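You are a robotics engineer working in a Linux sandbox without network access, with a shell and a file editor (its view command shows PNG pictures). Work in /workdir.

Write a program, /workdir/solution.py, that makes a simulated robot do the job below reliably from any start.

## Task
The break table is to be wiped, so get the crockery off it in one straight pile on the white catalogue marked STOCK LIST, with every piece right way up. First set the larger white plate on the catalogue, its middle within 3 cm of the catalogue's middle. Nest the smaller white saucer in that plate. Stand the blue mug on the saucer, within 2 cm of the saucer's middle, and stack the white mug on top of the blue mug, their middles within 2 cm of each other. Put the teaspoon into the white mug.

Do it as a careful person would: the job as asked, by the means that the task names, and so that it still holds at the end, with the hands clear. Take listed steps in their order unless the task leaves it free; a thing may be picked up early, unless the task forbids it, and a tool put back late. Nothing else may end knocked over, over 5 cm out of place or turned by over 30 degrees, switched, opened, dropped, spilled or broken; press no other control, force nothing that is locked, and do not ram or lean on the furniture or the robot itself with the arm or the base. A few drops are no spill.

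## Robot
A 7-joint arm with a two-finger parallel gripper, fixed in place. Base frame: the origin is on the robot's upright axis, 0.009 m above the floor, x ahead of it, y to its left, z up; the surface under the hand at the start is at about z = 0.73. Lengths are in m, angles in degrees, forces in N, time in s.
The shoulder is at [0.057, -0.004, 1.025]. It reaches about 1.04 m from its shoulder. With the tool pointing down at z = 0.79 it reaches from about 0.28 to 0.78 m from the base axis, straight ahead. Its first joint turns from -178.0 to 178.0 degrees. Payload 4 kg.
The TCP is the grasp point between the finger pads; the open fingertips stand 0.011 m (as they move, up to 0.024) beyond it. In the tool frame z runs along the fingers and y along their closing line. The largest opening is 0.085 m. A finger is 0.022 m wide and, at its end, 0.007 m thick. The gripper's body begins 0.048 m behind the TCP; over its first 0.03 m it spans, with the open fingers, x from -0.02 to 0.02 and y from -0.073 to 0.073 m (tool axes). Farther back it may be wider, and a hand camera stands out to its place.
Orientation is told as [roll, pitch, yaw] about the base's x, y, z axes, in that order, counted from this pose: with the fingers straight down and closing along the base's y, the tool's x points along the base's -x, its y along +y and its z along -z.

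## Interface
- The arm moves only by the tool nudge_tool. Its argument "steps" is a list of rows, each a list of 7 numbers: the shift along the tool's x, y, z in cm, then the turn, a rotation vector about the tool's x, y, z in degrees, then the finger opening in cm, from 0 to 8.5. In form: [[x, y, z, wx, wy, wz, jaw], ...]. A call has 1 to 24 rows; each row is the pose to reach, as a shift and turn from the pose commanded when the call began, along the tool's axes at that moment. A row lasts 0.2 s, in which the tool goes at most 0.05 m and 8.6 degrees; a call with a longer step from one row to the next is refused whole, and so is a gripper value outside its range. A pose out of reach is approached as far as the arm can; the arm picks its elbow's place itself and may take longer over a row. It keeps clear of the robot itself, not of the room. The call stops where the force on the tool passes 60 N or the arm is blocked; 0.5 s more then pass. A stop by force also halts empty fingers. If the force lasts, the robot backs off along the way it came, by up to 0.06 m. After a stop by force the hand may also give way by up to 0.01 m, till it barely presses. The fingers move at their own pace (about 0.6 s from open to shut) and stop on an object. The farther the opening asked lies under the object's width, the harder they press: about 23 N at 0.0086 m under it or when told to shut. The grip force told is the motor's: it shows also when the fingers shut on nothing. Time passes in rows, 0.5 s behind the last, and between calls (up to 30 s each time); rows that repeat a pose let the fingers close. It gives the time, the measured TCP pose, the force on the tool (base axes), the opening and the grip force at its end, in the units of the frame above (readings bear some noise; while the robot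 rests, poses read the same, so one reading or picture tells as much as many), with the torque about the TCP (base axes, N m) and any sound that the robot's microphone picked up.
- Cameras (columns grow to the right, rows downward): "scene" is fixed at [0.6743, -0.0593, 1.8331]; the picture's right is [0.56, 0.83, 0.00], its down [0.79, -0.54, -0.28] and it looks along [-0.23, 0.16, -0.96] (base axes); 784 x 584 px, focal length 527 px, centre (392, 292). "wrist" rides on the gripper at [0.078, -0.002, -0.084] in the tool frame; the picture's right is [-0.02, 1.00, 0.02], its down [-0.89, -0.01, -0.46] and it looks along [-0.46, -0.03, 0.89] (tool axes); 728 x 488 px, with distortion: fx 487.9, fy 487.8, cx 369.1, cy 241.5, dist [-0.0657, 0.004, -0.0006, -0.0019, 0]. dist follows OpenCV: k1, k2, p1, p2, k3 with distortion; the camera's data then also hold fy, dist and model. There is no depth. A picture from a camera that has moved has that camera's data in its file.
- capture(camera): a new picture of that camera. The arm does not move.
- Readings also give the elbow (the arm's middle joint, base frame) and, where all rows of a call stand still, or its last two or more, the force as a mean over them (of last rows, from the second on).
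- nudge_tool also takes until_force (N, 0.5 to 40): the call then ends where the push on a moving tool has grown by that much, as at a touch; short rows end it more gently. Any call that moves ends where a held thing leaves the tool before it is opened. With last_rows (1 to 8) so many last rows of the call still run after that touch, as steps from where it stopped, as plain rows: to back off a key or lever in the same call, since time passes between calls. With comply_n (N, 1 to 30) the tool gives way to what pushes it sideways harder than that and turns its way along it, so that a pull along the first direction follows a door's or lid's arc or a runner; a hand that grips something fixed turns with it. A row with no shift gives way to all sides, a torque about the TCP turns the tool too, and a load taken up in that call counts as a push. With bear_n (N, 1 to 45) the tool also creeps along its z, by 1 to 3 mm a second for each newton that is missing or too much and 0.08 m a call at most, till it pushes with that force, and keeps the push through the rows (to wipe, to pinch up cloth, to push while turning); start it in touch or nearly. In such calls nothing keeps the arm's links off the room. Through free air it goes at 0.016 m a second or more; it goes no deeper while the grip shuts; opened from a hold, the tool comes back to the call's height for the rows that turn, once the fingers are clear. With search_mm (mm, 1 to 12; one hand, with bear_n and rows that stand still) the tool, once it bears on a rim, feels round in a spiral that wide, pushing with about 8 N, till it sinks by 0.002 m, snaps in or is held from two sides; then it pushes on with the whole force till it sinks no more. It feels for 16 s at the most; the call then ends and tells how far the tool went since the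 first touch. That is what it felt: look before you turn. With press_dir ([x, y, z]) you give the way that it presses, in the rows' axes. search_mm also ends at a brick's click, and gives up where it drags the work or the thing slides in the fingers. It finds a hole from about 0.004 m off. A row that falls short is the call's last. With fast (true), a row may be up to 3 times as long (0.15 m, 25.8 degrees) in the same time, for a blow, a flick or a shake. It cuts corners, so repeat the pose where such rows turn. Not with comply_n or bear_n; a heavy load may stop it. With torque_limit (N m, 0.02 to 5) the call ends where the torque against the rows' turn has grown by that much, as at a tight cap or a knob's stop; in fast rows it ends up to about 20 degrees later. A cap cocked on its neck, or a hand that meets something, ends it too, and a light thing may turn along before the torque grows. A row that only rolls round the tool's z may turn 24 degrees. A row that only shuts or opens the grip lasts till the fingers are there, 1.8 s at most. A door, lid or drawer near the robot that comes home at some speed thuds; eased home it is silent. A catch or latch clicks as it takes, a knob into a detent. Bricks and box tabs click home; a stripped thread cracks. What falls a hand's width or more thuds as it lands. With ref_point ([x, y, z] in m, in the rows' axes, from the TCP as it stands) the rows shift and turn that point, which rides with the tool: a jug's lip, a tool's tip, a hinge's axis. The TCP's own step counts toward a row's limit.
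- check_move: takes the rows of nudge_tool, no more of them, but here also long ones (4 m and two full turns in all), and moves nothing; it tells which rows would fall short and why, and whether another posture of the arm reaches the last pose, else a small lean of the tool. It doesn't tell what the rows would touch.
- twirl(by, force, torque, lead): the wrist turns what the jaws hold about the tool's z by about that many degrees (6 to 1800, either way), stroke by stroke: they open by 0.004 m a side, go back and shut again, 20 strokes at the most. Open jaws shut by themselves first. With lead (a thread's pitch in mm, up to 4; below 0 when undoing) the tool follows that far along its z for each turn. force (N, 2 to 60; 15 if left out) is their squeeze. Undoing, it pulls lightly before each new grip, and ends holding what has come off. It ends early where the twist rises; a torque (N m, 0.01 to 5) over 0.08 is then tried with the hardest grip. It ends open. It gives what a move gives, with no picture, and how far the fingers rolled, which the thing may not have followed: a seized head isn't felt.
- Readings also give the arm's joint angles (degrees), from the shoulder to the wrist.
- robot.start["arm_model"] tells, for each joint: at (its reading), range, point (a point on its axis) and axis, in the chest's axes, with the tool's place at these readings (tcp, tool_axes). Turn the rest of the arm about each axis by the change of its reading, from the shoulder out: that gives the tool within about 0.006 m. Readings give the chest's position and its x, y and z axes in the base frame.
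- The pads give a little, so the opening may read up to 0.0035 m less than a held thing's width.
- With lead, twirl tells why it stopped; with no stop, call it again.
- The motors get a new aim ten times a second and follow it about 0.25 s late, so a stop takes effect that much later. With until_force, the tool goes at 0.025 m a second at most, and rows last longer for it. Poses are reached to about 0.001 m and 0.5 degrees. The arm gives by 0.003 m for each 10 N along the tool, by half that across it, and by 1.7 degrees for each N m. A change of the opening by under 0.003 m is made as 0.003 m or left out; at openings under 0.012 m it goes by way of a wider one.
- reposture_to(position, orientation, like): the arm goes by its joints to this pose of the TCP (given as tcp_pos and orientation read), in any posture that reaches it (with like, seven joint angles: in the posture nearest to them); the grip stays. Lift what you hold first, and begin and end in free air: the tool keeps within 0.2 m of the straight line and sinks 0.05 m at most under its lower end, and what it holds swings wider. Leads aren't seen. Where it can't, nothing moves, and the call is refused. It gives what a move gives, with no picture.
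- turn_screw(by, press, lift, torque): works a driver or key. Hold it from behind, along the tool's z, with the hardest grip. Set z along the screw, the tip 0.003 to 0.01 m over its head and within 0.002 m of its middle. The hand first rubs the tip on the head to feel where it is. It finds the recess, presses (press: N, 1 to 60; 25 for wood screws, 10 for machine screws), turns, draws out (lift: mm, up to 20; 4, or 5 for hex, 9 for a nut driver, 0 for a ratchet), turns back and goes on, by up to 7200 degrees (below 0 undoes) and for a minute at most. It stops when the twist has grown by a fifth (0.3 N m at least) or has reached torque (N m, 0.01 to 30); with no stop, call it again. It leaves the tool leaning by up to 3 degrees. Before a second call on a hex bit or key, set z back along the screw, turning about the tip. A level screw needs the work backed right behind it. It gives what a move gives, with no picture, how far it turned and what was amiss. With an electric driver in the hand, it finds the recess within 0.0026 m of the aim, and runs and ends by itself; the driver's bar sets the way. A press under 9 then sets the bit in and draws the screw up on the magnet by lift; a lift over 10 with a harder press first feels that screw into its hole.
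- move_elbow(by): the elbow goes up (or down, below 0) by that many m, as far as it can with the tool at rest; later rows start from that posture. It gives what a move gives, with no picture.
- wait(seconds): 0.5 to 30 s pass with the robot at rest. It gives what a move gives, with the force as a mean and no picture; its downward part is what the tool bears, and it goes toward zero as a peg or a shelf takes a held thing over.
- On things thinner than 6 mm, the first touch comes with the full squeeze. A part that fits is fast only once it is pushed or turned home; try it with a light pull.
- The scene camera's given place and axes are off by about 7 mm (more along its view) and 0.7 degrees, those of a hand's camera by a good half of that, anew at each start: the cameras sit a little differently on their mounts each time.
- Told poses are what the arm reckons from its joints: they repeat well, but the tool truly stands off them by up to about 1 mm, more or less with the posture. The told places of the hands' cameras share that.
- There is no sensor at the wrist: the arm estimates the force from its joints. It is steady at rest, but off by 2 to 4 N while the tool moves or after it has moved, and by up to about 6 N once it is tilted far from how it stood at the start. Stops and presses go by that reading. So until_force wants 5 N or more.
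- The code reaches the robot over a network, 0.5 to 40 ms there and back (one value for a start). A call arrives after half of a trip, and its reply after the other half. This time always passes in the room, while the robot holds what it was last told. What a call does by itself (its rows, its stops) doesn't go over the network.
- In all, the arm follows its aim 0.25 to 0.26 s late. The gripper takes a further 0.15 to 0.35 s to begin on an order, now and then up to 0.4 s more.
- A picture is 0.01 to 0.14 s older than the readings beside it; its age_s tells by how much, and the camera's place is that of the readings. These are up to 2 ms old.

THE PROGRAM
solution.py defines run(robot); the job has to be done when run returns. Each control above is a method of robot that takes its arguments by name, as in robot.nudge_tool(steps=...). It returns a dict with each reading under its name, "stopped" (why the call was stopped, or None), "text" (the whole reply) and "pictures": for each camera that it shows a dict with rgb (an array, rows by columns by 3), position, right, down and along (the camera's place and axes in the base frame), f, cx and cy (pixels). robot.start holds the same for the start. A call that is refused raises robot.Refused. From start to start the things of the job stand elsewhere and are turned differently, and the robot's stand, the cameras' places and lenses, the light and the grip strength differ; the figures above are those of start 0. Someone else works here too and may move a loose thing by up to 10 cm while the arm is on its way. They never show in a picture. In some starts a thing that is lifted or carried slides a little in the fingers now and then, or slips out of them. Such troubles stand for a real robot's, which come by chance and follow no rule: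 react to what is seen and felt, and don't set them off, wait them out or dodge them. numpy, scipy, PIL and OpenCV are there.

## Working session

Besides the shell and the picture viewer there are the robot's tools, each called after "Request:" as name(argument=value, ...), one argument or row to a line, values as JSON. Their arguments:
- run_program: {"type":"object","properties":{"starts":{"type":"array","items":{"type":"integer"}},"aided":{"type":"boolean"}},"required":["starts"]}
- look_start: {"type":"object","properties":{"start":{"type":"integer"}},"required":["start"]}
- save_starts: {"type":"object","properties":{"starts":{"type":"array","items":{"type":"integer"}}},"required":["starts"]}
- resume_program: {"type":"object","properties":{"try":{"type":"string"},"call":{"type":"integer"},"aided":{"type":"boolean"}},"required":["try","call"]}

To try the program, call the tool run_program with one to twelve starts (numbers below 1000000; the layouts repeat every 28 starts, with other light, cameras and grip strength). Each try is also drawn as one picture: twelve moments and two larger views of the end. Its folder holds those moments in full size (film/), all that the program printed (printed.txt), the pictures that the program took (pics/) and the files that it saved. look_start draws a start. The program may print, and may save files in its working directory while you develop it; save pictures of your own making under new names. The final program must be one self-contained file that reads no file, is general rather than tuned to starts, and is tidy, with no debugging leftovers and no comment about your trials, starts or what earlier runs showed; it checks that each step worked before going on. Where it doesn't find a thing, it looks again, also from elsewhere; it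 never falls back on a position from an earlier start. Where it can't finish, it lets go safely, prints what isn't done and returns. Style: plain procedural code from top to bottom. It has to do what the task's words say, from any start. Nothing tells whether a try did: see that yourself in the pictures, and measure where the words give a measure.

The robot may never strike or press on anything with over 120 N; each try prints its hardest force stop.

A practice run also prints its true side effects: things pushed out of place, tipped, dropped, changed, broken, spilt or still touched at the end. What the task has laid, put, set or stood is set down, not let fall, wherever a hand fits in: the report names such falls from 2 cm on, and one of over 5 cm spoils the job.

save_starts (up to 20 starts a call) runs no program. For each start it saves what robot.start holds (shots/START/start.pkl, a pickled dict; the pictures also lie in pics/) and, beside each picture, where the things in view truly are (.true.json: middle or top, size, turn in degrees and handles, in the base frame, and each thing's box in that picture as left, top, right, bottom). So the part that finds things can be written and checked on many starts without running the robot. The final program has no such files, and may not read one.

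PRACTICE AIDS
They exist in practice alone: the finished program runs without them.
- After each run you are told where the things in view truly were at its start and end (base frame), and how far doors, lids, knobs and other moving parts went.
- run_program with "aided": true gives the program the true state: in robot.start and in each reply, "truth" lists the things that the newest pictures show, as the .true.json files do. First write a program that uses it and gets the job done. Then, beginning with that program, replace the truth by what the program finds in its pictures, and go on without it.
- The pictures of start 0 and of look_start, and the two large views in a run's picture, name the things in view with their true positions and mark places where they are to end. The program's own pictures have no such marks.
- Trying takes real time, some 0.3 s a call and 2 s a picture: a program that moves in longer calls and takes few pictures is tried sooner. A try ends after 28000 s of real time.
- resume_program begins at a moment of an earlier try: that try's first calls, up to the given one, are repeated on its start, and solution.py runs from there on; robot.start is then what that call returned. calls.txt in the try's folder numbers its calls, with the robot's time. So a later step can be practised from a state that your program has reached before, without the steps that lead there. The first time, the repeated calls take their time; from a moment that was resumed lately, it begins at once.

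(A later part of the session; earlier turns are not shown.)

View /workdir/pics/m.png

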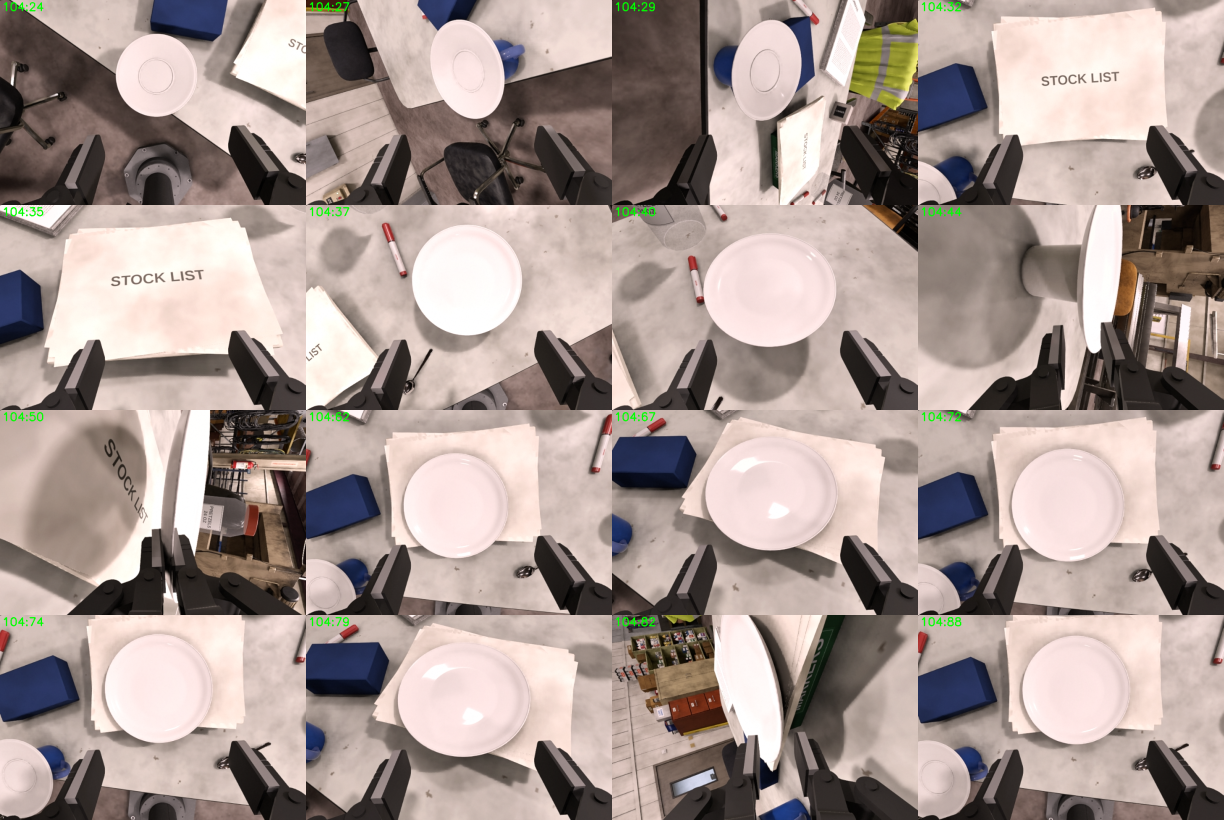

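```bash
cd /workdir && wc -l src/*.py && cat src/40_job.py
```

```text
  359 src/10_motion.py
  378 src/20_vision.py
  165 src/25_shapes.py
  259 src/30_find.py
  383 src/40_job.py
 1544 total


# ---------------------------------------------------------------- gripping the crockery

DISH_JAW, MUG_JAW, SPOON_JAW = 0.026, 0.03, 0.024
# Per dish: the slope of its brim, and how far it is tipped away from the hand to keep the lower finger off the pile.
BRIM_SLOPE = {"plate": 24.0, "saucer": 20.0}
LAYING_TIP = {"plate": 8.0, "saucer": 11.0}


def brim_grip(dish, degrees, roll, slope, raised=0.0):
    """The pose that pinches a dish's brim at an angle round it, the fingers sloping down into it."""
    axes = dish["axes"] @ hand_axes(degrees + 180, 90 - slope, roll)
    edge = rim_points(dish, np.array([degrees]))[0]
    return edge + (raised - 0.001) * dish["axes"][:, 2] + 0.001 * axes[:, 2], axes


def dish_grips(dish, blocks):
    """Ways to take a dish: the pose before the grip, the grip, the pose in which the dish then hangs, a penalty."""
    natural = BRIM_SLOPE[dish["name"]]
    for degrees in ROUND:
        edge = rim_points(dish, np.array([degrees]))[0]
        low = gaps(edge + 0.02 * unit(dish["centre"] - edge) - 0.03 * UP, blocks) < 0
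        plate = world["things"]["plate"]
        crowded = dish is not plate and np.linalg.norm(rim_points(plate, ROUND) - edge, axis=1).min() < 0.027
        for steeper in (0, 6, 12, 20):
            for roll in (-90, 90):
                place, axes = brim_grip(dish, degrees, roll, natural + steeper, 0.008 * low)
                yield ((place - 0.05 * axes[:, 2], axes), (place, axes), brim_grip(dish, degrees, roll, natural),
                       steeper / 5 + 1.5 * low + 6 * crowded)


def mug_grips(mug, blocks):
    """Ways to take a mug by its wall, clear of its handle; told as for a dish."""
    for degrees in np.arange(45.0, 316.0, 15.0):
        edge = mug["centre"] + 0.037 * size_of(mug) * mug["axes"] @ heading(degrees)
        for lean, roll in ((25, 0), (12, 0), (40, 0), (25, 180), (40, 180), (52, 0), (52, 180)):
            for way in (-90, 90):
                axes = mug["axes"] @ hand_axes(degrees + way, lean, roll)
                place = edge - mug["axes"] @ (0.0105 * np.cos(np.radians(lean)) * UP + 0.003 * heading(degrees + way))
                outer_tip = place + TCP_TO_TIP * axes[:, 2] + 0.02 * mug["axes"] @ heading(degrees)
                if gaps(outer_tip, blocks) > 0.012:
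                    yield ((place + 0.06 * mug["axes"][:, 2], axes), (place, axes), (place, axes),
                           abs(lean - 25) / 15 + roll / 90)


def clear_height(start, end, radius, blocks):
    """How high the lowest point of something that wide has to be to pass from one place to another."""
    path = start + (end - start) * np.linspace(0, 1, 30)[:, None]
    path[:, 2] = world["table"] - 0.1
    tops = [part[3] for part in blocks if gaps(path, [part]).min() < radius + 0.03]
    return max(*tops, world["table"] + 0.085) + 0.028


def freeing_shift(points):
    """The least level shift that brings points out from under the catalogue, with a slight lift."""
    catalogue = world["things"]["catalogue"]
    shifts = (np.arange(0, 0.15, 0.01)[:, None, None] * heading(ROUND)).reshape(-1, 3)
    low = points[points[:, 2] < catalogue["centre"][2] - 0.015]
    return shifts[np.argmax((gaps(low + shifts[:, None], blocks_of(catalogue)) > 0.004).all(1))] + 0.008 * UP


def plan_carry(piece, target):
    """The grip, the route and its first posture for standing a piece upright with its foot on a target."""
    name, blocks = piece["name"], obstacles(piece["name"])
    upright = turn(np.cross(piece["axes"][:, 2], UP), tilt_of(piece))
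    lowest = min(foot_of(piece)[2], piece["centre"][2] - piece["radius"] * np.sin(np.radians(tilt_of(piece))))
    shift = freeing_shift(rim_points(piece, ROUND))
    clear = clear_height(piece["centre"] + shift, target, max(piece["radius"], 0.08), blocks)
    routes, penalties, holds = [], [], []
    for before, grip, hold, penalty in (mug_grips if is_mug(name) else dish_grips)(piece, blocks):
        if not has_room(grip, blocks, 0.02):
            continue
        sag = 2 * piece["radius"] * np.radians(np.linalg.norm(turn_between(grip[1], hold[1])))
        lifted = grip[0] + np.r_[shift[:2], max(0.035, clear - lowest + sag)], grip[1]
        towards = azimuth(upright @ hold[1][:, 2])
        for side in (0, -25, 25, -50, 50):
            swing = wrap(bearing(target) + side - towards)
            spin = turn(UP, swing) @ upright
            placed = target + height_of(piece) * UP + spin @ (hold[0] - piece["centre"]), spin @ hold[1]
            over = placed[0] + max(0.03, clear - target[2]) * UP, placed[1]
            routes.append([(before[0] + 0.05 * UP, before[1]), before, grip, (grip[0] + shift, grip[1]), lifted, over,
                           (placed[0] + 0.028 * UP, placed[1])])
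            penalties.append(penalty + (side / 80) ** 2 + (wrap(towards - bearing(piece["centre"])) / 80) ** 2)
            holds.append(hold)
    best, posture = best_route(routes, penalties, blocks, 0.02)
    return routes[best], holds[best], posture


def carried(thing, hold):
    """Where a thing is now, if it has gone along with the hand since the hand had that pose."""
    place, axes = tool_pose()
    spin = axes @ hold[1].T
    return dict(thing, centre=place + spin @ (thing["centre"] - hold[0]), axes=spin @ thing["axes"])


def is_holding():
    return arm["jaw"] == 0 and arm["reading"]["opening"] > 0.0012


def pinch(name):
    """Shut the fingers, and see that there is something thin between them."""
    world["taken at"] = tool_pose()
    set_jaw(0)
    if not is_holding() or arm["reading"]["opening"] > 0.014:
        raise Trouble(f"the fingers did not get the {name}")
    world["way out"] = []


def carry(thing, hold, route, stride, swing=5.0, **options):
    """Glide with a thing in the hand; if it gets lost on the way, note where to look for it."""
    stopped = glide(route, stride, swing, **options)
    if not is_holding():
        centre = carried(thing, hold)["centre"]
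        world["things"][thing["name"]] = dict(thing, centre=np.r_[centre[:2], min(centre[2], thing["centre"][2])])
        raise Trouble(f"the {thing['name']} slipped out of the fingers")
    if stopped or not has_reached(route[-1]):
        raise Trouble(f"the {thing['name']} did not get where it should ({stopped})")


def is_still_there(view, name, share):
    """Whether a view shows at least that share of a piece's rim where it was measured."""
    piece = world["things"][name]
    seen = fit_rim([view], piece, shift=0.002, tilt=1.0)
    return seen["support"][0] > share and np.linalg.norm(seen["centre"] - piece["centre"]) < 0.005


def take_piece(piece, route, posture):
    """Go to a piece, see that it is still there, and shut the fingers on it."""
    name, (hover, before, grip) = piece["name"], route[:3]
    arm["jaw"] = MUG_JAW if is_mug(name) else DISH_JAW
    travel(hover, posture, obstacles())
    glide([before], 0.02)
    if not is_still_there(take_view("wrist"), name, 0.5):
        raise Trouble(f"the {name} is no longer where it was")
    learn_from(piece)
    world["way out"], world["at the pile"] = [before, hover], is_near(name, "catalogue", 0.13)
    if glide([grip], 0.01, until_force=7.0):
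        place, axes = tool_pose()
        short = grip[0] - place
        if np.linalg.norm(short) > (0.006 if is_mug(name) else 0.016):
            raise Trouble(f"the fingers met something on their way to the {name}")
        glide([(place + 0.002 * UP, axes), (place + 0.002 * UP + short * [1, 1, 0], axes)], 0.005)
    pinch(name)


def see_held(piece, hold):
    """Where a piece in the hand is now."""
    expected = carried(piece, hold)
    views = [take_view(camera) for camera in CAMERAS[:1 if is_mug(piece["name"]) else 2]]
    return fit_held(views, expected) or expected


def aim_piece(piece, hold, target, tip, gap):
    """Bring a held piece's foot to a gap over a target, tipped away from the hand; returns how it is held."""
    piece, hold = see_held(piece, hold), tool_pose()
    place, axes = hold
    wanted = turn(np.cross(UP, axes[:, 2]), tip) @ UP
    spin = Rotation.align_vectors([wanted], [piece["axes"][:, 2]])[0].as_matrix()
    pose = target + gap * UP + spin @ (place - foot_of(piece)), spin @ axes
    above = np.r_[pose[0][:2], max(place[2], pose[0][2])], pose[1]
    carry(piece, hold, [above, pose], 0.005, 3.0, until_force=9.0)
    return piece, hold


def set_down(piece, hold, target):
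    """Lower a held piece till it rests on the target, and take the hand away."""
    name = piece["name"]
    if is_mug(name):
        for gap in (0.014, 0.009):
            piece, hold = aim_piece(piece, hold, target, 0.0, gap)
    else:
        piece, hold = aim_piece(piece, hold, target, LAYING_TIP[name], 0.022)
    touched = creep(-0.022 * UP, 0.001) if is_mug(name) else creep(-0.034 * UP, 0.0015)
    piece = carried(piece, hold) if touched else see_held(piece, hold)
    if not touched and foot_of(piece)[2] < target[2] - 0.007:
        raise Trouble(f"nothing bore the {name}")
    world["things"][name] = piece
    place, axes = tool_pose()
    if is_mug(name):
        set_jaw(0.026)
        glide([(place + 0.07 * UP, axes)], 0.01)
    else:
        upper = axes[:, 1] * np.sign(axes[2, 1])
        lower_tip = place + TCP_TO_TIP * axes[:, 2] - 0.011 * upper
        sink = max(0.0, lower_tip[2] - target[2] - 0.002) if name == "plate" else 0.0
        send([(place + (0.004 * upper - sink * UP) * share, axes) for share in (0, 0.25, 0.5, 0.75, 1, 1)], [0.016] * 6)
        place = tool_pose()[0]
        out = -0.025 * axes[:, 2]
        glide([(place + out * [1, 1, 0.2 if name == "plate" else 1], axes), (place + 2 * out, axes),
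               (place + 2.5 * out + 0.05 * UP, axes)], 0.01)
    world["way out"] = []


def move_piece(piece, target):
    route, hold, posture = plan_carry(piece, target)
    take_piece(piece, route, posture)
    carry(piece, hold, route[3:5], 0.015)
    world["at the pile"] = True
    carry(piece, hold, route[5:6], 0.025)
    set_down(piece, hold, target)


# ---------------------------------------------------------------- the spoon

def plan_spoon(spoon, mug):
    """The route, and its first posture, that takes the spoon by its handle and lowers it bowl first into a mug."""
    routes, penalties = [], []
    tip = shape_points(spoon, 70.0)
    shift = freeing_shift(shape_points(spoon, np.array([-70, -35, 0, 46, 46, 70]), [0, 0, 0, -15, 15, 0]))
    for mark in (-22.0, -32.0, -10.0):
        for lean in (0, 12, -12, 24, 36, 48):
            axes = spoon["axes"] @ hand_axes(180, -lean)
            under = spoon["centre"] + spoon["axes"][:, 0] * mark * spoon["size"] / 1000
            place = under - TCP_TO_TIP * axes[:, 2] + 0.011 * abs(np.sin(np.radians(lean))) * UP
            to_tip, high = axes.T @ (tip - place), aloft((place + shift, axes), mug["centre"][2] + 0.09)[0]
            for side in range(-90, 91, 30):
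                towards = bearing(mug["centre"]) + side
                dipping = hand_axes(towards, 67 - lean)
                mouth = mug["centre"] - dipping @ to_tip
                inside = mouth - 0.086 * size_of(mug) * UP - 0.013 * heading(towards)
                routes.append([(at, axes) for at in (place + 0.12 * UP, place + 0.03 * UP, place, place + shift, high)]
                              + [(at, dipping) for at in (mouth + 0.04 * UP, mouth + 0.01 * UP, inside)])
                penalties.append(abs(mark + 22) / 10 + abs(lean) / 12 + (side / 70) ** 2)
    best, posture = best_route(routes, penalties, obstacles("spoon", "white mug"), SPOON_JAW)
    return routes[best], posture


def put_spoon(spoon, mug):
    (hover, before, grip, freed, high, over, mouth, inside), posture = plan_spoon(spoon, mug)
    arm["jaw"] = WIDE_OPEN
    travel(hover, posture, obstacles())
    seen = fit_shape(take_view("wrist"), spoon)
    if seen["support"][0] < 0.5 or np.linalg.norm(seen["centre"] - spoon["centre"]) > 0.006:
        raise Trouble("the spoon is no longer where it was")
    set_jaw(SPOON_JAW)
    world["way out"] = [hover]
    if glide([before], 0.01, until_force=7.0) or not creep(-0.045 * UP, 0.0015):
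        raise Trouble("the fingers did not get down to the spoon")
    place, axes = tool_pose()
    if place[2] > grip[0][2] + 0.012:
        raise Trouble("the fingers met something over the spoon")
    send([(place + 0.0015 * UP, axes)])
    hold = tool_pose()
    pinch("spoon")
    carry(spoon, hold, [freed, high], 0.025)
    world["at the pile"] = True
    carry(spoon, hold, [over, mouth], 0.025, 6.0)
    if glide([inside], 0.003, until_force=5.0) and tool_pose()[0][2] > inside[0][2] + 0.04:
        glide([over], 0.01)
        raise Trouble("the spoon did not go into the mug")
    set_jaw(SPOON_JAW)
    place, axes = tool_pose()
    glide([(place - 0.06 * axes[:, 2] + 0.02 * UP, axes), (place - 0.08 * axes[:, 2] + 0.07 * UP, axes)], 0.012)
    world["things"]["spoon"] = dict(spoon, centre=mug["centre"] + 0.04 * UP)


# ---------------------------------------------------------------- the job

# How far from the middle of its support each piece may stand: what is aimed at, and what will still do.
OFF_MIDDLE = {"plate": (0.02, 0.026), "saucer": (0.018, 0.025), "blue mug": (0.012, 0.017), "white mug": (0.01, 0.016)}


def seat_of(thing):
    """Where the foot of the next piece belongs."""
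    if thing["name"] == "catalogue":
        return thing["centre"]
    return thing["centre"] - CROCKERY[thing["name"]]["seat"] * size_of(thing) * thing["axes"][:, 2]


def is_seated(piece, support, strict):
    """Whether a piece stands upright in the middle of its support."""
    return (level_gap(piece["centre"], support["centre"]) < OFF_MIDDLE[piece["name"]][0 if strict else 1]
            and tilt_of(piece) < (6 if strict else 9) and abs(foot_of(piece)[2] - seat_of(support)[2]) < 0.01)


def is_near(name, other, distance):
    things = world["things"]
    return name in things and other in things and level_gap(things[name]["centre"], things[other]["centre"]) < distance


def is_covered(name):
    """Whether a mug stands on the named piece."""
    things = world["things"]
    return any(is_near(mug, name, 0.03) and things[mug]["centre"][2] > things[name]["centre"][2] + 0.05
               for mug in filter(is_mug, PILE))


def find_catalogue():
    """Find the catalogue: by its outline once that is known, else by its lettering."""
    known = world["things"].get("catalogue", {})
    catalogue = "outline" in known and follow_outline(look(known["centre"], 0.33, 25), known)
    if not catalogue:
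        catalogue = locate("catalogue")
        catalogue["outline"] = outline_of(catalogue["views"][0], catalogue)
    world["things"]["catalogue"] = catalogue


def is_in_place(step, strict):
    """Look whether that thing of the pile is where it belongs."""
    name, things = PILE[step], world["things"]
    if name == "catalogue":
        find_catalogue()
        return True
    if name == "spoon":
        mug = things["white mug"]
        return is_near(name, "white mug", 0.1) and floor_sparkle(look(mug["centre"], 0.25, 22), mug) > 0.05
    unmoved = is_covered(name) and (is_mug(name) or is_still_there(look(things[name]["centre"], 0.3, 56), name, 0.38))
    if not unmoved:
        view = locate(name)["views"][0]
        if name == "plate" and is_near(name, "catalogue", 0.12):
            things["catalogue"] = follow_outline(view, things["catalogue"]) or things["catalogue"]
    return is_seated(things[name], things[PILE[step - 1]], strict)


def free_spot():
    """The roomiest place on the table amid those where the things stood at first."""
    corners = world["first places"]
    spots = np.random.default_rng(0).dirichlet(np.full(len(corners), 0.4), 600) @ corners
    spots[:, 2] = world["table"]
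    return spots[np.argmax(gaps(spots, obstacles()[1:]))]


def put_in_place(step, moved):
    """Bring that thing of the pile to its place, or first set aside one of the moved pieces that is in its way."""
    name, things = PILE[step], world["things"]
    in_the_way = [later for later in PILE[step + 1:-1] if later in moved and is_near(later, "catalogue", 0.13)]
    if in_the_way:
        move_piece(locate(in_the_way[-1]), free_spot())
    elif name == "spoon":
        put_spoon(locate(name), things["white mug"])
    else:
        move_piece(things[name], seat_of(things[PILE[step - 1]]))


def let_go():
    """Put back whatever the hand still holds, and take the hand out of the way."""
    if is_holding() and np.linalg.norm(tool_pose()[0] - world["taken at"][0]) > 0.005:
        (here, held), (place, axes) = tool_pose(), world["taken at"]
        height = max(here[2] + 0.04, place[2] + 0.02)
        glide([(np.r_[here[:2], height], held), (np.r_[place[:2], height], axes)], 0.02, 5.0)
        glide([(place + 0.02 * UP, axes)], 0.005, until_force=7.0)
        creep(-0.03 * UP, 0.0015)
        world["way out"] = [(place - 0.05 * axes[:, 2], axes)]
    if arm["jaw"] == 0:
        set_jaw(0.022)
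    if world["way out"]:
        glide(world["way out"], 0.012)
    world["way out"] = []


def run(robot):
    learn_arm(robot)
    forget_measures()
    world.update({"table": tool_pose()[0][2] - 0.36, "things": {}, "clutter": np.zeros((0, 3)), "way out": [],
                  "false leads": [], "setbacks": 0, "at the pile": False})
    step, tries, setbacks, mishap = 0, Counter(), Counter(), False
    while step < len(PILE) and setbacks[PILE[step]] < 6:
        name = PILE[step]
        world["setbacks"] = setbacks[name]
        try:
            if "first places" not in world:
                survey()
            in_place = is_in_place(step, strict=tries[name] < 3 and not any(tries[later] for later in PILE[step + 1:]))
            # Whatever went amiss at the pile may have shifted it: go over it again from below.
            doubtful = world["at the pile"] and (mishap or not in_place or name == "spoon")
            world["at the pile"] = mishap = False
            if doubtful:
                step = PILE.index("white mug") if name == "spoon" else 0
            elif in_place:
                step += 1
            elif tries[name] < 7:
                tries[name] += 1
                put_in_place(step, set(tries))
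            else:
                break
        except (Trouble, robot.Refused, ValueError, cv2.error) as trouble:
            print(f"Setback with the {name}: {trouble}")
            setbacks[name] += 1
            mishap = True
            let_go()
    glide([aloft(tool_pose())])
    print("Done." if step == len(PILE) else "Not done, not in place: " + ", ".join(PILE[max(step, 1):]))
```

```bash
cd /workdir && cat src/10_motion.py && cat dev/off.py dev/ed.py dev/mk.sh
```

```text
"""Pile plate, saucer, blue mug and white mug on the STOCK LIST catalogue, and put the teaspoon into the white mug.

The wrist camera sweeps the table, then measures each thing from close by. Dishes are pinched by the brim, mugs by
the wall and the spoon by its handle. Each is lowered until it rests, and is looked at again before the next step.
"""
from collections import Counter
from itertools import product

import cv2
import numpy as np
from scipy.spatial.transform import Rotation

UP = np.array([0.0, 0.0, 1.0])
TOOL_DOWN = np.diag([-1.0, 1.0, -1.0])
ROUND = np.arange(0.0, 360.0, 15.0)
WIDE_OPEN = 0.085
WRIST_TO_TCP = 0.31
TCP_TO_TIP = 0.0235

# What is known about the robot, and about the things on the table.
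arm = {}
world = {}


class Trouble(Exception):
    """A step did not work as it should."""


# ---------------------------------------------------------------- geometry

def unit(v):
    v = np.asarray(v, float)
    return v / np.maximum(np.linalg.norm(v, axis=-1, keepdims=True), 1e-12)


def heading(degrees):
    """Level unit vector with the given azimuth."""
    a = np.radians(degrees)
    return np.stack([np.cos(a), np.sin(a), np.zeros_like(a)], -1)


def azimuth(v):
    return float(np.degrees(np.arctan2(v[1], v[0])))


def wrap(degrees):
    return (degrees + 180.0) % 360.0 - 180.0


def turn(axis, degrees):
    return Rotation.from_rotvec(unit(axis) * np.radians(degrees)).as_matrix()


def turn_between(a, b):
    """Rotation vector, in degrees and in a's axes, that takes axes a to axes b."""
    return np.degrees(Rotation.from_matrix(a.T @ b).as_rotvec())


def level_gap(a, b):
    return float(np.hypot(a[0] - b[0], a[1] - b[1]))


def apart(things, distance):
    """The things, but for those that lie within a distance of an earlier one."""
    kept = []
    for thing in things:
        if all(np.linalg.norm(thing["centre"] - other["centre"]) > distance for other in kept):
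            kept.append(thing)
    return kept


def hand_axes(towards, lean, roll=0.0):
    """Tool axes with the fingers leaning from straight down towards an azimuth; camera on top at roll 0."""
    return turn(UP, towards) @ turn([0, 1, 0], -lean) @ np.diag([1.0, -1.0, -1.0]) @ turn(UP, roll)


def between(a, b, share):
    """The pose that lies a share of the way from pose a to pose b."""
    spin = Rotation.from_rotvec(np.radians(turn_between(a[1], b[1])) * share).as_matrix()
    return a[0] + (b[0] - a[0]) * share, a[1] @ spin


# ---------------------------------------------------------------- arm model

def learn_arm(robot):
    start = robot.start
    model = start["arm_model"]
    chest, axes = np.array(start["chest position"]), np.array(start["chest axes"])
    arm.update(robot=robot, reading=start, jaw=WIDE_OPEN,
               points=np.array(model["point"]) @ axes + chest, axes=unit(model["axis"]) @ axes,
               zero=np.radians(model["at"]), limits=np.radians(model["range"]),
               tcp=np.array(model["tcp"]) @ axes + chest, tool=(np.array(model["tool_axes"]) @ axes).T)
    arm["shoulder"] = arm["points"][1]


def tool_pose():
    reading = arm["reading"]
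    axes = Rotation.from_euler("xyz", reading["orientation"], degrees=True).as_matrix() @ TOOL_DOWN
    return np.array(reading["tcp_pos"], float), axes


def joints_now():
    return np.radians(arm["reading"]["joint angles"])


def bearing(point):
    """Azimuth of a point as seen from the shoulder."""
    return azimuth(point - arm["shoulder"])


def forward(joints):
    """Tool place, tool axes, joint points and joint axes for a batch of postures."""
    spin, shift = np.tile(np.eye(3), (len(joints), 1, 1)), np.zeros((len(joints), 3))
    points, axes = [], []
    for point, axis, change in zip(arm["points"], arm["axes"], (joints - arm["zero"]).T):
        points.append(spin @ point + shift)
        axes.append(spin @ axis)
        spin = spin @ Rotation.from_rotvec(change[:, None] * axis).as_matrix()
        shift = points[-1] - spin @ point
    return spin @ arm["tcp"] + shift, spin @ arm["tool"], np.stack(points, 1), np.stack(axes, 1)


def inverse(places, tools, joints, rounds):
    """Postures near the given ones that reach a batch of poses, and which of them do."""
    for _ in range(rounds):
        place, tool, points, axes = forward(joints)
        twist = Rotation.from_matrix(tools @ tool.transpose(0, 2, 1)).as_rotvec()
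        error = np.hstack([places - place, 0.3 * twist])
        jacobian = np.concatenate([np.cross(axes, place[:, None] - points), 0.3 * axes], 2)
        normal = jacobian.transpose(0, 2, 1) @ jacobian + 2e-4 * np.eye(6)
        step = (jacobian @ np.linalg.solve(normal, error[..., None]))[..., 0]
        step /= np.maximum(1.0, np.abs(step).max(1, keepdims=True) / 0.45)
        joints = np.clip(joints + step, *arm["limits"].T)
    return joints, np.linalg.norm(error, axis=1) < 0.002


def hand_balls(jaw):
    """Balls (x, y, z, radius in tool axes) that cover the hand behind its fingertips."""
    side = jaw / 2
    balls = [(0.08, 0, -0.10, 0.036), (0.045, 0, -0.125, 0.03), (0, 0, -0.10, 0.042)]
    balls += [(0, 0, z, 0.048) for z in (-0.15, -0.20, -0.25, -0.31)]
    for sign in (-1, 1):
        balls += [(0, sign * (side + 0.008), -0.025, 0.014), (0, sign * (side * 0.5 + 0.028), -0.065, 0.024)]
    return np.array(balls)


def block(centre, radius, top, along=0.0, half=(0.0, 0.0)):
    """An obstacle that reaches up to a top: a rectangle, lying along an azimuth, widened by a radius."""
    return [centre[0], centre[1], radius, top, along, *half]


def gaps(points, blocks):
    """Distance from each point to the nearest block."""
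    x, y, radius, top, along, length, width = np.transpose(blocks)
    offset = (points[..., :1] - x + 1j * (points[..., 1:2] - y)) * np.exp(-1j * np.radians(along))
    aside = np.hypot(np.maximum(np.abs(offset.real) - length, 0), np.maximum(np.abs(offset.imag) - width, 0)) - radius
    above = points[..., 2:] - top
    return (np.hypot(np.maximum(aside, 0), np.maximum(above, 0)) + np.minimum(np.maximum(aside, above), 0)).min(-1)


def hand_gap(places, tools, blocks, jaw):
    """Least distance from the hand to the blocks, for a batch of poses."""
    balls = hand_balls(jaw)
    return (gaps(places[..., None, :] + balls[:, :3] @ np.swapaxes(tools, -1, -2), blocks) - balls[:, 3]).min(-1)


def clearance(joints, blocks, jaw):
    """Least distance from hand and forearm to the blocks, for a batch of postures."""
    place, tool, points, _ = forward(joints)
    share = np.linspace(0, 0.8, 5)[:, None]
    forearm = points[:, 3:4] * (1 - share) + points[:, 5:6] * share
    return np.minimum(hand_gap(place, tool, blocks, jaw), gaps(forearm, blocks).min(1) - 0.06)


def strain(joints):
    """How awkward postures are: near a joint's end, stretched out, or with the elbow swung aside."""
    room = np.degrees(np.minimum(joints - arm["limits"][:, 0], arm["limits"][:, 1] - joints))
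    wanted = np.array([50, 30, 50, 18, 40, 20, 35])
    cost = 4 * (np.maximum(0, 1 - room / wanted) ** 2).sum(1)
    cost += 4 * np.maximum(0, 1 - np.degrees(joints[:, 3]) / 50) ** 2
    cost += 0.6 * np.maximum(0, 1 - np.abs(np.degrees(joints[:, 5])) / 20) ** 2
    points = forward(joints)[2] - arm["shoulder"]
    swing = (unit(np.cross(points[:, 5], UP)) * points[:, 3]).sum(1)
    return cost + (swing / 0.25) ** 2


def follow(joints, places, tools, blocks, jaw):
    """Lead postures along routes in thought: the cost of each route, and its last posture."""
    joints, cost, worst = joints.copy(), np.zeros(len(joints)), np.zeros(len(joints))
    for k in range(places.shape[1]):
        live = np.flatnonzero(np.isfinite(cost))
        if not len(live):
            break
        after, reached = inverse(places[live, k], tools[live, k], joints[live], 7)
        gap = clearance(after, blocks, jaw)
        worst[live] = np.maximum(worst[live], strain(after) + 2 * np.maximum(0, 1 - gap / 0.025) ** 2)
        cost[live] += np.where(reached & (gap > 0), 0.3 * np.abs(after - joints[live]).max(1) ** 2, np.inf)
        joints[live] = after
    return cost + worst, joints


def has_room(pose, blocks, jaw):
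    """Whether a pose is within the arm's length, and the hand clear of the blocks there."""
    wrist = pose[0] - WRIST_TO_TCP * pose[1][:, 2]
    return np.linalg.norm(wrist - arm["shoulder"]) < 0.73 and hand_gap(*pose, blocks, jaw) > 0


def filled_in(route, count):
    """A route with so many more poses, put in where its legs are longest."""
    legs = list(zip(route, route[1:]))
    lengths = np.array([np.linalg.norm(b[0] - a[0]) + np.linalg.norm(turn_between(a[1], b[1])) / 300 for a, b in legs])
    parts = np.ones(len(legs), int)
    for _ in range(count):
        parts[np.argmax(lengths / parts)] += 1
    return route[:1] + [between(a, b, (k + 1) / n) for (a, b), n in zip(legs, parts) for k in range(n)]


def best_route(routes, penalties, blocks, jaw):
    """Index and first posture of the handiest of some equally long lists of poses; setbacks vary the choice."""
    setbacks = world["setbacks"]
    penalties = penalties + np.clip(setbacks - 1, 0, 2) * np.random.default_rng(setbacks).random(len(routes))
    hopeful, places, tools = [], [], []
    for k in np.argsort(penalties):
        if len(hopeful) < 100 and all(has_room(pose, blocks, jaw) for pose in routes[k]):
            poses = filled_in(routes[k], 2 * len(routes[k]) - 2)
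            hopeful.append(k)
            places.append([pose[0] for pose in poses])
            tools.append([pose[1] for pose in poses])
    if not hopeful:
        raise Trouble("no room for the hand")
    wrists = np.radians([[0, 50, 0], [0, -50, 0], [80, 50, -80], [-80, 50, 80], [80, -50, -80], [-80, -50, 80],
                         [0, 60, 140], [0, 60, -140]])
    owner, places, tools = (np.repeat(values, len(wrists), 0) for values in (hopeful, places, tools))
    reach = places[:, 0] - WRIST_TO_TCP * tools[:, 0, :, 2] - arm["shoulder"]
    joints = np.zeros((len(owner), 7))
    joints[:, 0] = np.arctan2(reach[:, 1], reach[:, 0])
    joints[:, 1], joints[:, 3] = np.radians(30), np.radians(95)
    joints[:, 4:] = np.tile(wrists, (len(hopeful), 1))
    joints, reached = inverse(places[:, 0], tools[:, 0], joints, 20)
    cost = np.full(len(owner), np.inf)
    cost[reached] = follow(joints[reached], places[reached], tools[reached], blocks, jaw)[0]
    cost += penalties[owner] + 0.05 * np.abs(joints - joints_now()).max(1)
    best = int(np.argmin(cost))
    if not np.isfinite(cost[best]):
        raise Trouble("no free way for the arm")
    return int(owner[best]), joints[best]


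# ---------------------------------------------------------------- moving

def send(poses, jaws=None, **options):
    """Run poses as rows; returns why the arm stopped early, or None."""
    jaws = [arm["jaw"]] * len(poses) if jaws is None else jaws
    for k in range(0, len(poses), 24):
        place, axes = tool_pose()
        rows = [[float(v) for v in (*(axes.T @ (p - place) * 100), *turn_between(axes, a), jaw * 100)]
                for (p, a), jaw in zip(poses[k:k + 24], jaws[k:k + 24])]
        arm["reading"] = arm["robot"].nudge_tool(steps=rows, **options)
        arm["jaw"] = rows[-1][6] / 100
        if arm["reading"]["stopped"]:
            return arm["reading"]["stopped"]
    return None


def glide(route, stride=0.04, swing=7.0, **options):
    """Go through the poses of a route, with a soft start and end."""
    route = [tool_pose()] + list(route)
    lengths = [max(np.linalg.norm(b[0] - a[0]) / stride, np.linalg.norm(turn_between(a[1], b[1])) / swing, 1e-6)
               for a, b in zip(route, route[1:])]
    marks = np.r_[0, np.cumsum(lengths)]
    calls = int(np.ceil(marks[-1] / 21))
    count = int(np.ceil(marks[-1] / calls)) + 3
    pace = np.tile(np.minimum(4, np.minimum(np.arange(count) + 1, count - np.arange(count))), calls)
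    poses = []
    for at in np.interp(np.cumsum(pace) / pace.sum() * marks[-1], marks, np.arange(len(marks))):
        leg = min(int(at), len(lengths) - 1)
        poses.append(between(route[leg], route[leg + 1], at - leg))
    return send(poses, **options)


def creep(shift, stride=0.001, force=5.0):
    """Shift the tool slowly until it touches something; tells whether it did."""
    place, axes = tool_pose()
    count = max(1, int(np.ceil(np.linalg.norm(shift) / stride)))
    return bool(send([(place + shift * (k + 1) / count, axes) for k in range(count)], until_force=force))


def set_jaw(opening):
    send([tool_pose()] * 3, [opening] * 3)


def reposture(pose, posture):
    """Swing the arm by its joints to a pose in free air, or to one close by; tells whether it went."""
    angles = Rotation.from_matrix(pose[1] @ TOOL_DOWN).as_euler("xyz", degrees=True)
    for shift in ([0, 0, 0], [3, 0, 0], [0, 0, -2.5], [0, 3, 0], [0, -3, 0], [6, 0, -2], [-3, 0, 0]):
        place = pose[0] + turn(UP, bearing(pose[0])) @ shift / 100
        try:
            arm["reading"] = arm["robot"].reposture_to(position=place.tolist(), orientation=angles.tolist(),
                                                       like=np.degrees(posture).tolist())
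        except arm["robot"].Refused:
            continue
        return not arm["reading"]["stopped"]
    return False


def way_is_free(route, blocks, posture=None):
    """Whether the arm can glide along a route from where it is, ending near the given posture."""
    route, poses = [tool_pose()] + route, []
    for a, b in zip(route, route[1:]):
        count = 1 + int(max(np.linalg.norm(b[0] - a[0]) / 0.04, np.linalg.norm(turn_between(a[1], b[1])) / 12))
        poses += [between(a, b, (k + 1) / count) for k in range(count)]
    places, tools = np.array([[pose[0] for pose in poses]]), np.array([[pose[1] for pose in poses]])
    tips = places[0, :-1] + TCP_TO_TIP * tools[0, :-1, :, 2]
    if (gaps(tips, blocks) < 0.012 + arm["jaw"] / 2).any():
        return False
    cost, last = follow(joints_now()[None], places, tools, blocks, arm["jaw"])
    if posture is None:
        return cost[0] < 5
    allowed = 2.5 + strain(np.array([joints_now(), posture])).max()
    return cost[0] < allowed and np.abs(last[0] - posture).max() < np.radians(35)


def aloft(pose, height=None):
    """A pose above the given one, well within reach: at that height, or else higher than all on the table."""
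    place = np.r_[pose[0][:2], max(pose[0][2], height or world["table"] + 0.39)]
    reach = place - WRIST_TO_TCP * pose[1][:, 2] - arm["shoulder"]
    out = np.hypot(reach[0], reach[1])
    place[:2] += reach[:2] / out * (np.clip(out, 0.3, np.sqrt(max(0.67 ** 2 - reach[2] ** 2, 0.1))) - out)
    return place, pose[1]


def travel(pose, posture, blocks):
    """Bring the tool to a pose through free air: straight if possible, else over the top."""
    for route in ([pose], [aloft(tool_pose()), aloft(pose), pose]):
        if way_is_free(route, blocks, posture):
            glide(route, 0.045, 8.0)
            if has_reached(pose) and np.abs(joints_now() - posture).max() < np.radians(50):
                return
            break
    if glide([aloft(tool_pose())], 0.045):
        raise Trouble("the arm could not rise")
    high = aloft(pose)
    for share in np.linspace(0.2, 1, 5):
        place, axes = between(pose, high, share)
        posture = inverse(place[None], axes[None], posture[None], 8)[0][0]
    if not reposture(high, posture):
        for towards in (bearing(tool_pose()[0]), bearing(high[0])):
            middle = np.r_[(arm["shoulder"] + 0.45 * heading(towards))[:2], world["table"] + 0.42]
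            reposture((middle, hand_axes(towards, 15)), np.radians([towards, 5, 0, 85, 0, 75, 0]))
        if not reposture(high, posture):
            raise Trouble("the arm found no way round")
    stopped = glide([pose])
    if stopped or not has_reached(pose):
        raise Trouble(f"the arm did not get where it should ({stopped})")


def has_reached(pose):
    place, axes = tool_pose()
    return np.linalg.norm(place - pose[0]) < 0.008 and np.linalg.norm(turn_between(axes, pose[1])) < 3
import sys,pickle,glob,time,json;sys.path.insert(0,'dev')
from mont import mont
for f in sorted(glob.glob('src/*.py')):exec(compile(open(f).read(),f,'exec'))
np.set_printoptions(precision=2,suppress=True,linewidth=200)
class Fake:
    def capture(s,camera):return {'pictures':{camera:s.pic}}
def begin(s):
    r=Fake();r.start=pickle.load(open(f'shots/{s}/start.pkl','rb')) if isinstance(s,int) else s;learn_arm(r);forget_measures();world["setbacks"]=0;world["false leads"]=[];return r
def V(p):
    r=arm['robot'];r.pic=dict(p['cam'],rgb=cv2.imdecode(p['jpg'],1)) if 'jpg' in p else p['cam'];P,A=p['pose']
    arm['reading']={'tcp_pos':P,'orientation':Rotation.from_matrix(A@TOOL_DOWN).as_euler('xyz',degrees=True),'opening':p['opening'],'joint angles':np.degrees(p['q'])}
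    if 'mounts' in p:arm['mounts'],arm['mount spread']=p['mounts'];world.update(table=p['table'],sizes=p['sizes'])
    v=take_view('wrist' if 'dist' in p['cam'] else 'scene');v['truth']=p.get('truth');return v
def true_rim(T,name,near=None):
    L=[t for t in T if name.split()[-1] in t['name']]
    if near is not None:L.sort(key=lambda t:np.linalg.norm(np.array(t['centre'])+UP*t['size'][2]/2-near))
    t=L[0];c=np.array(t['centre'])+UP*t['size'][2]/2
    if 'mug' in name:c=c-heading(t['yaw'])*t['size'][0]*.1545
    return c,t
def draw(v,p,col=(0,0,255)):
    im=v['rgb'][:,:,::-1].copy()
    for x,y in project(v,rim_points(p,np.arange(0,360.,6))):cv2.circle(im,(int(round(x)),int(round(y))),1,col,-1)
    return im
def U(run,n):
    """view from an unaided run (tool pose guessed from the camera)"""
    f=glob.glob(f'runs/{run}/pics/{n:03d}_*.png')[-1];c={k:np.array(v) if isinstance(v,list) else v for k,v in json.load(open(f[:-3]+'json')).items()};c['rgb']=cv2.imread(f)[:,:,::-1].copy()
    s=arm['robot'].start;arm['reading']=s;P,A=tool_pose();q=joints_now()
    if 'dist' in c:
        w=json.load(open(f'runs/{run}/pics/000_wrist.json'));ax=lambda c:Rotation.from_matrix(np.column_stack([c['right'],c['down'],c['along']])).as_matrix()
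        R=ax(c)@ax(w).T;P,A=c['position']+R@(P-w['position']),R@A
    else:q=np.radians([-150,0,0,90,0,90,0]);P,A=[x[0] for x in forward(q[None])[:2]]
    return V(dict(cam=c,pose=(P,A),opening=.085,q=q))
def sub(f,a,b):
    s=open(f).read();assert s.count(a)==1,(f,a[:60],s.count(a));open(f,'w').write(s.replace(a,b))
def cut(f,a,b,new):
    s=open(f).read();i=s.index(a);j=s.index(b,i) if b else len(s);open(f,'w').write(s[:i]+new+s[j:])
M='src/10_motion.py';VI='src/20_vision.py';S='src/25_shapes.py';F='src/30_find.py';J='src/40_job.py';H='dev/harness.py'
cd /workdir; cat src/*.py "$@" > solution.py; python3 -m py_compile solution.py && wc -l solution.py
```

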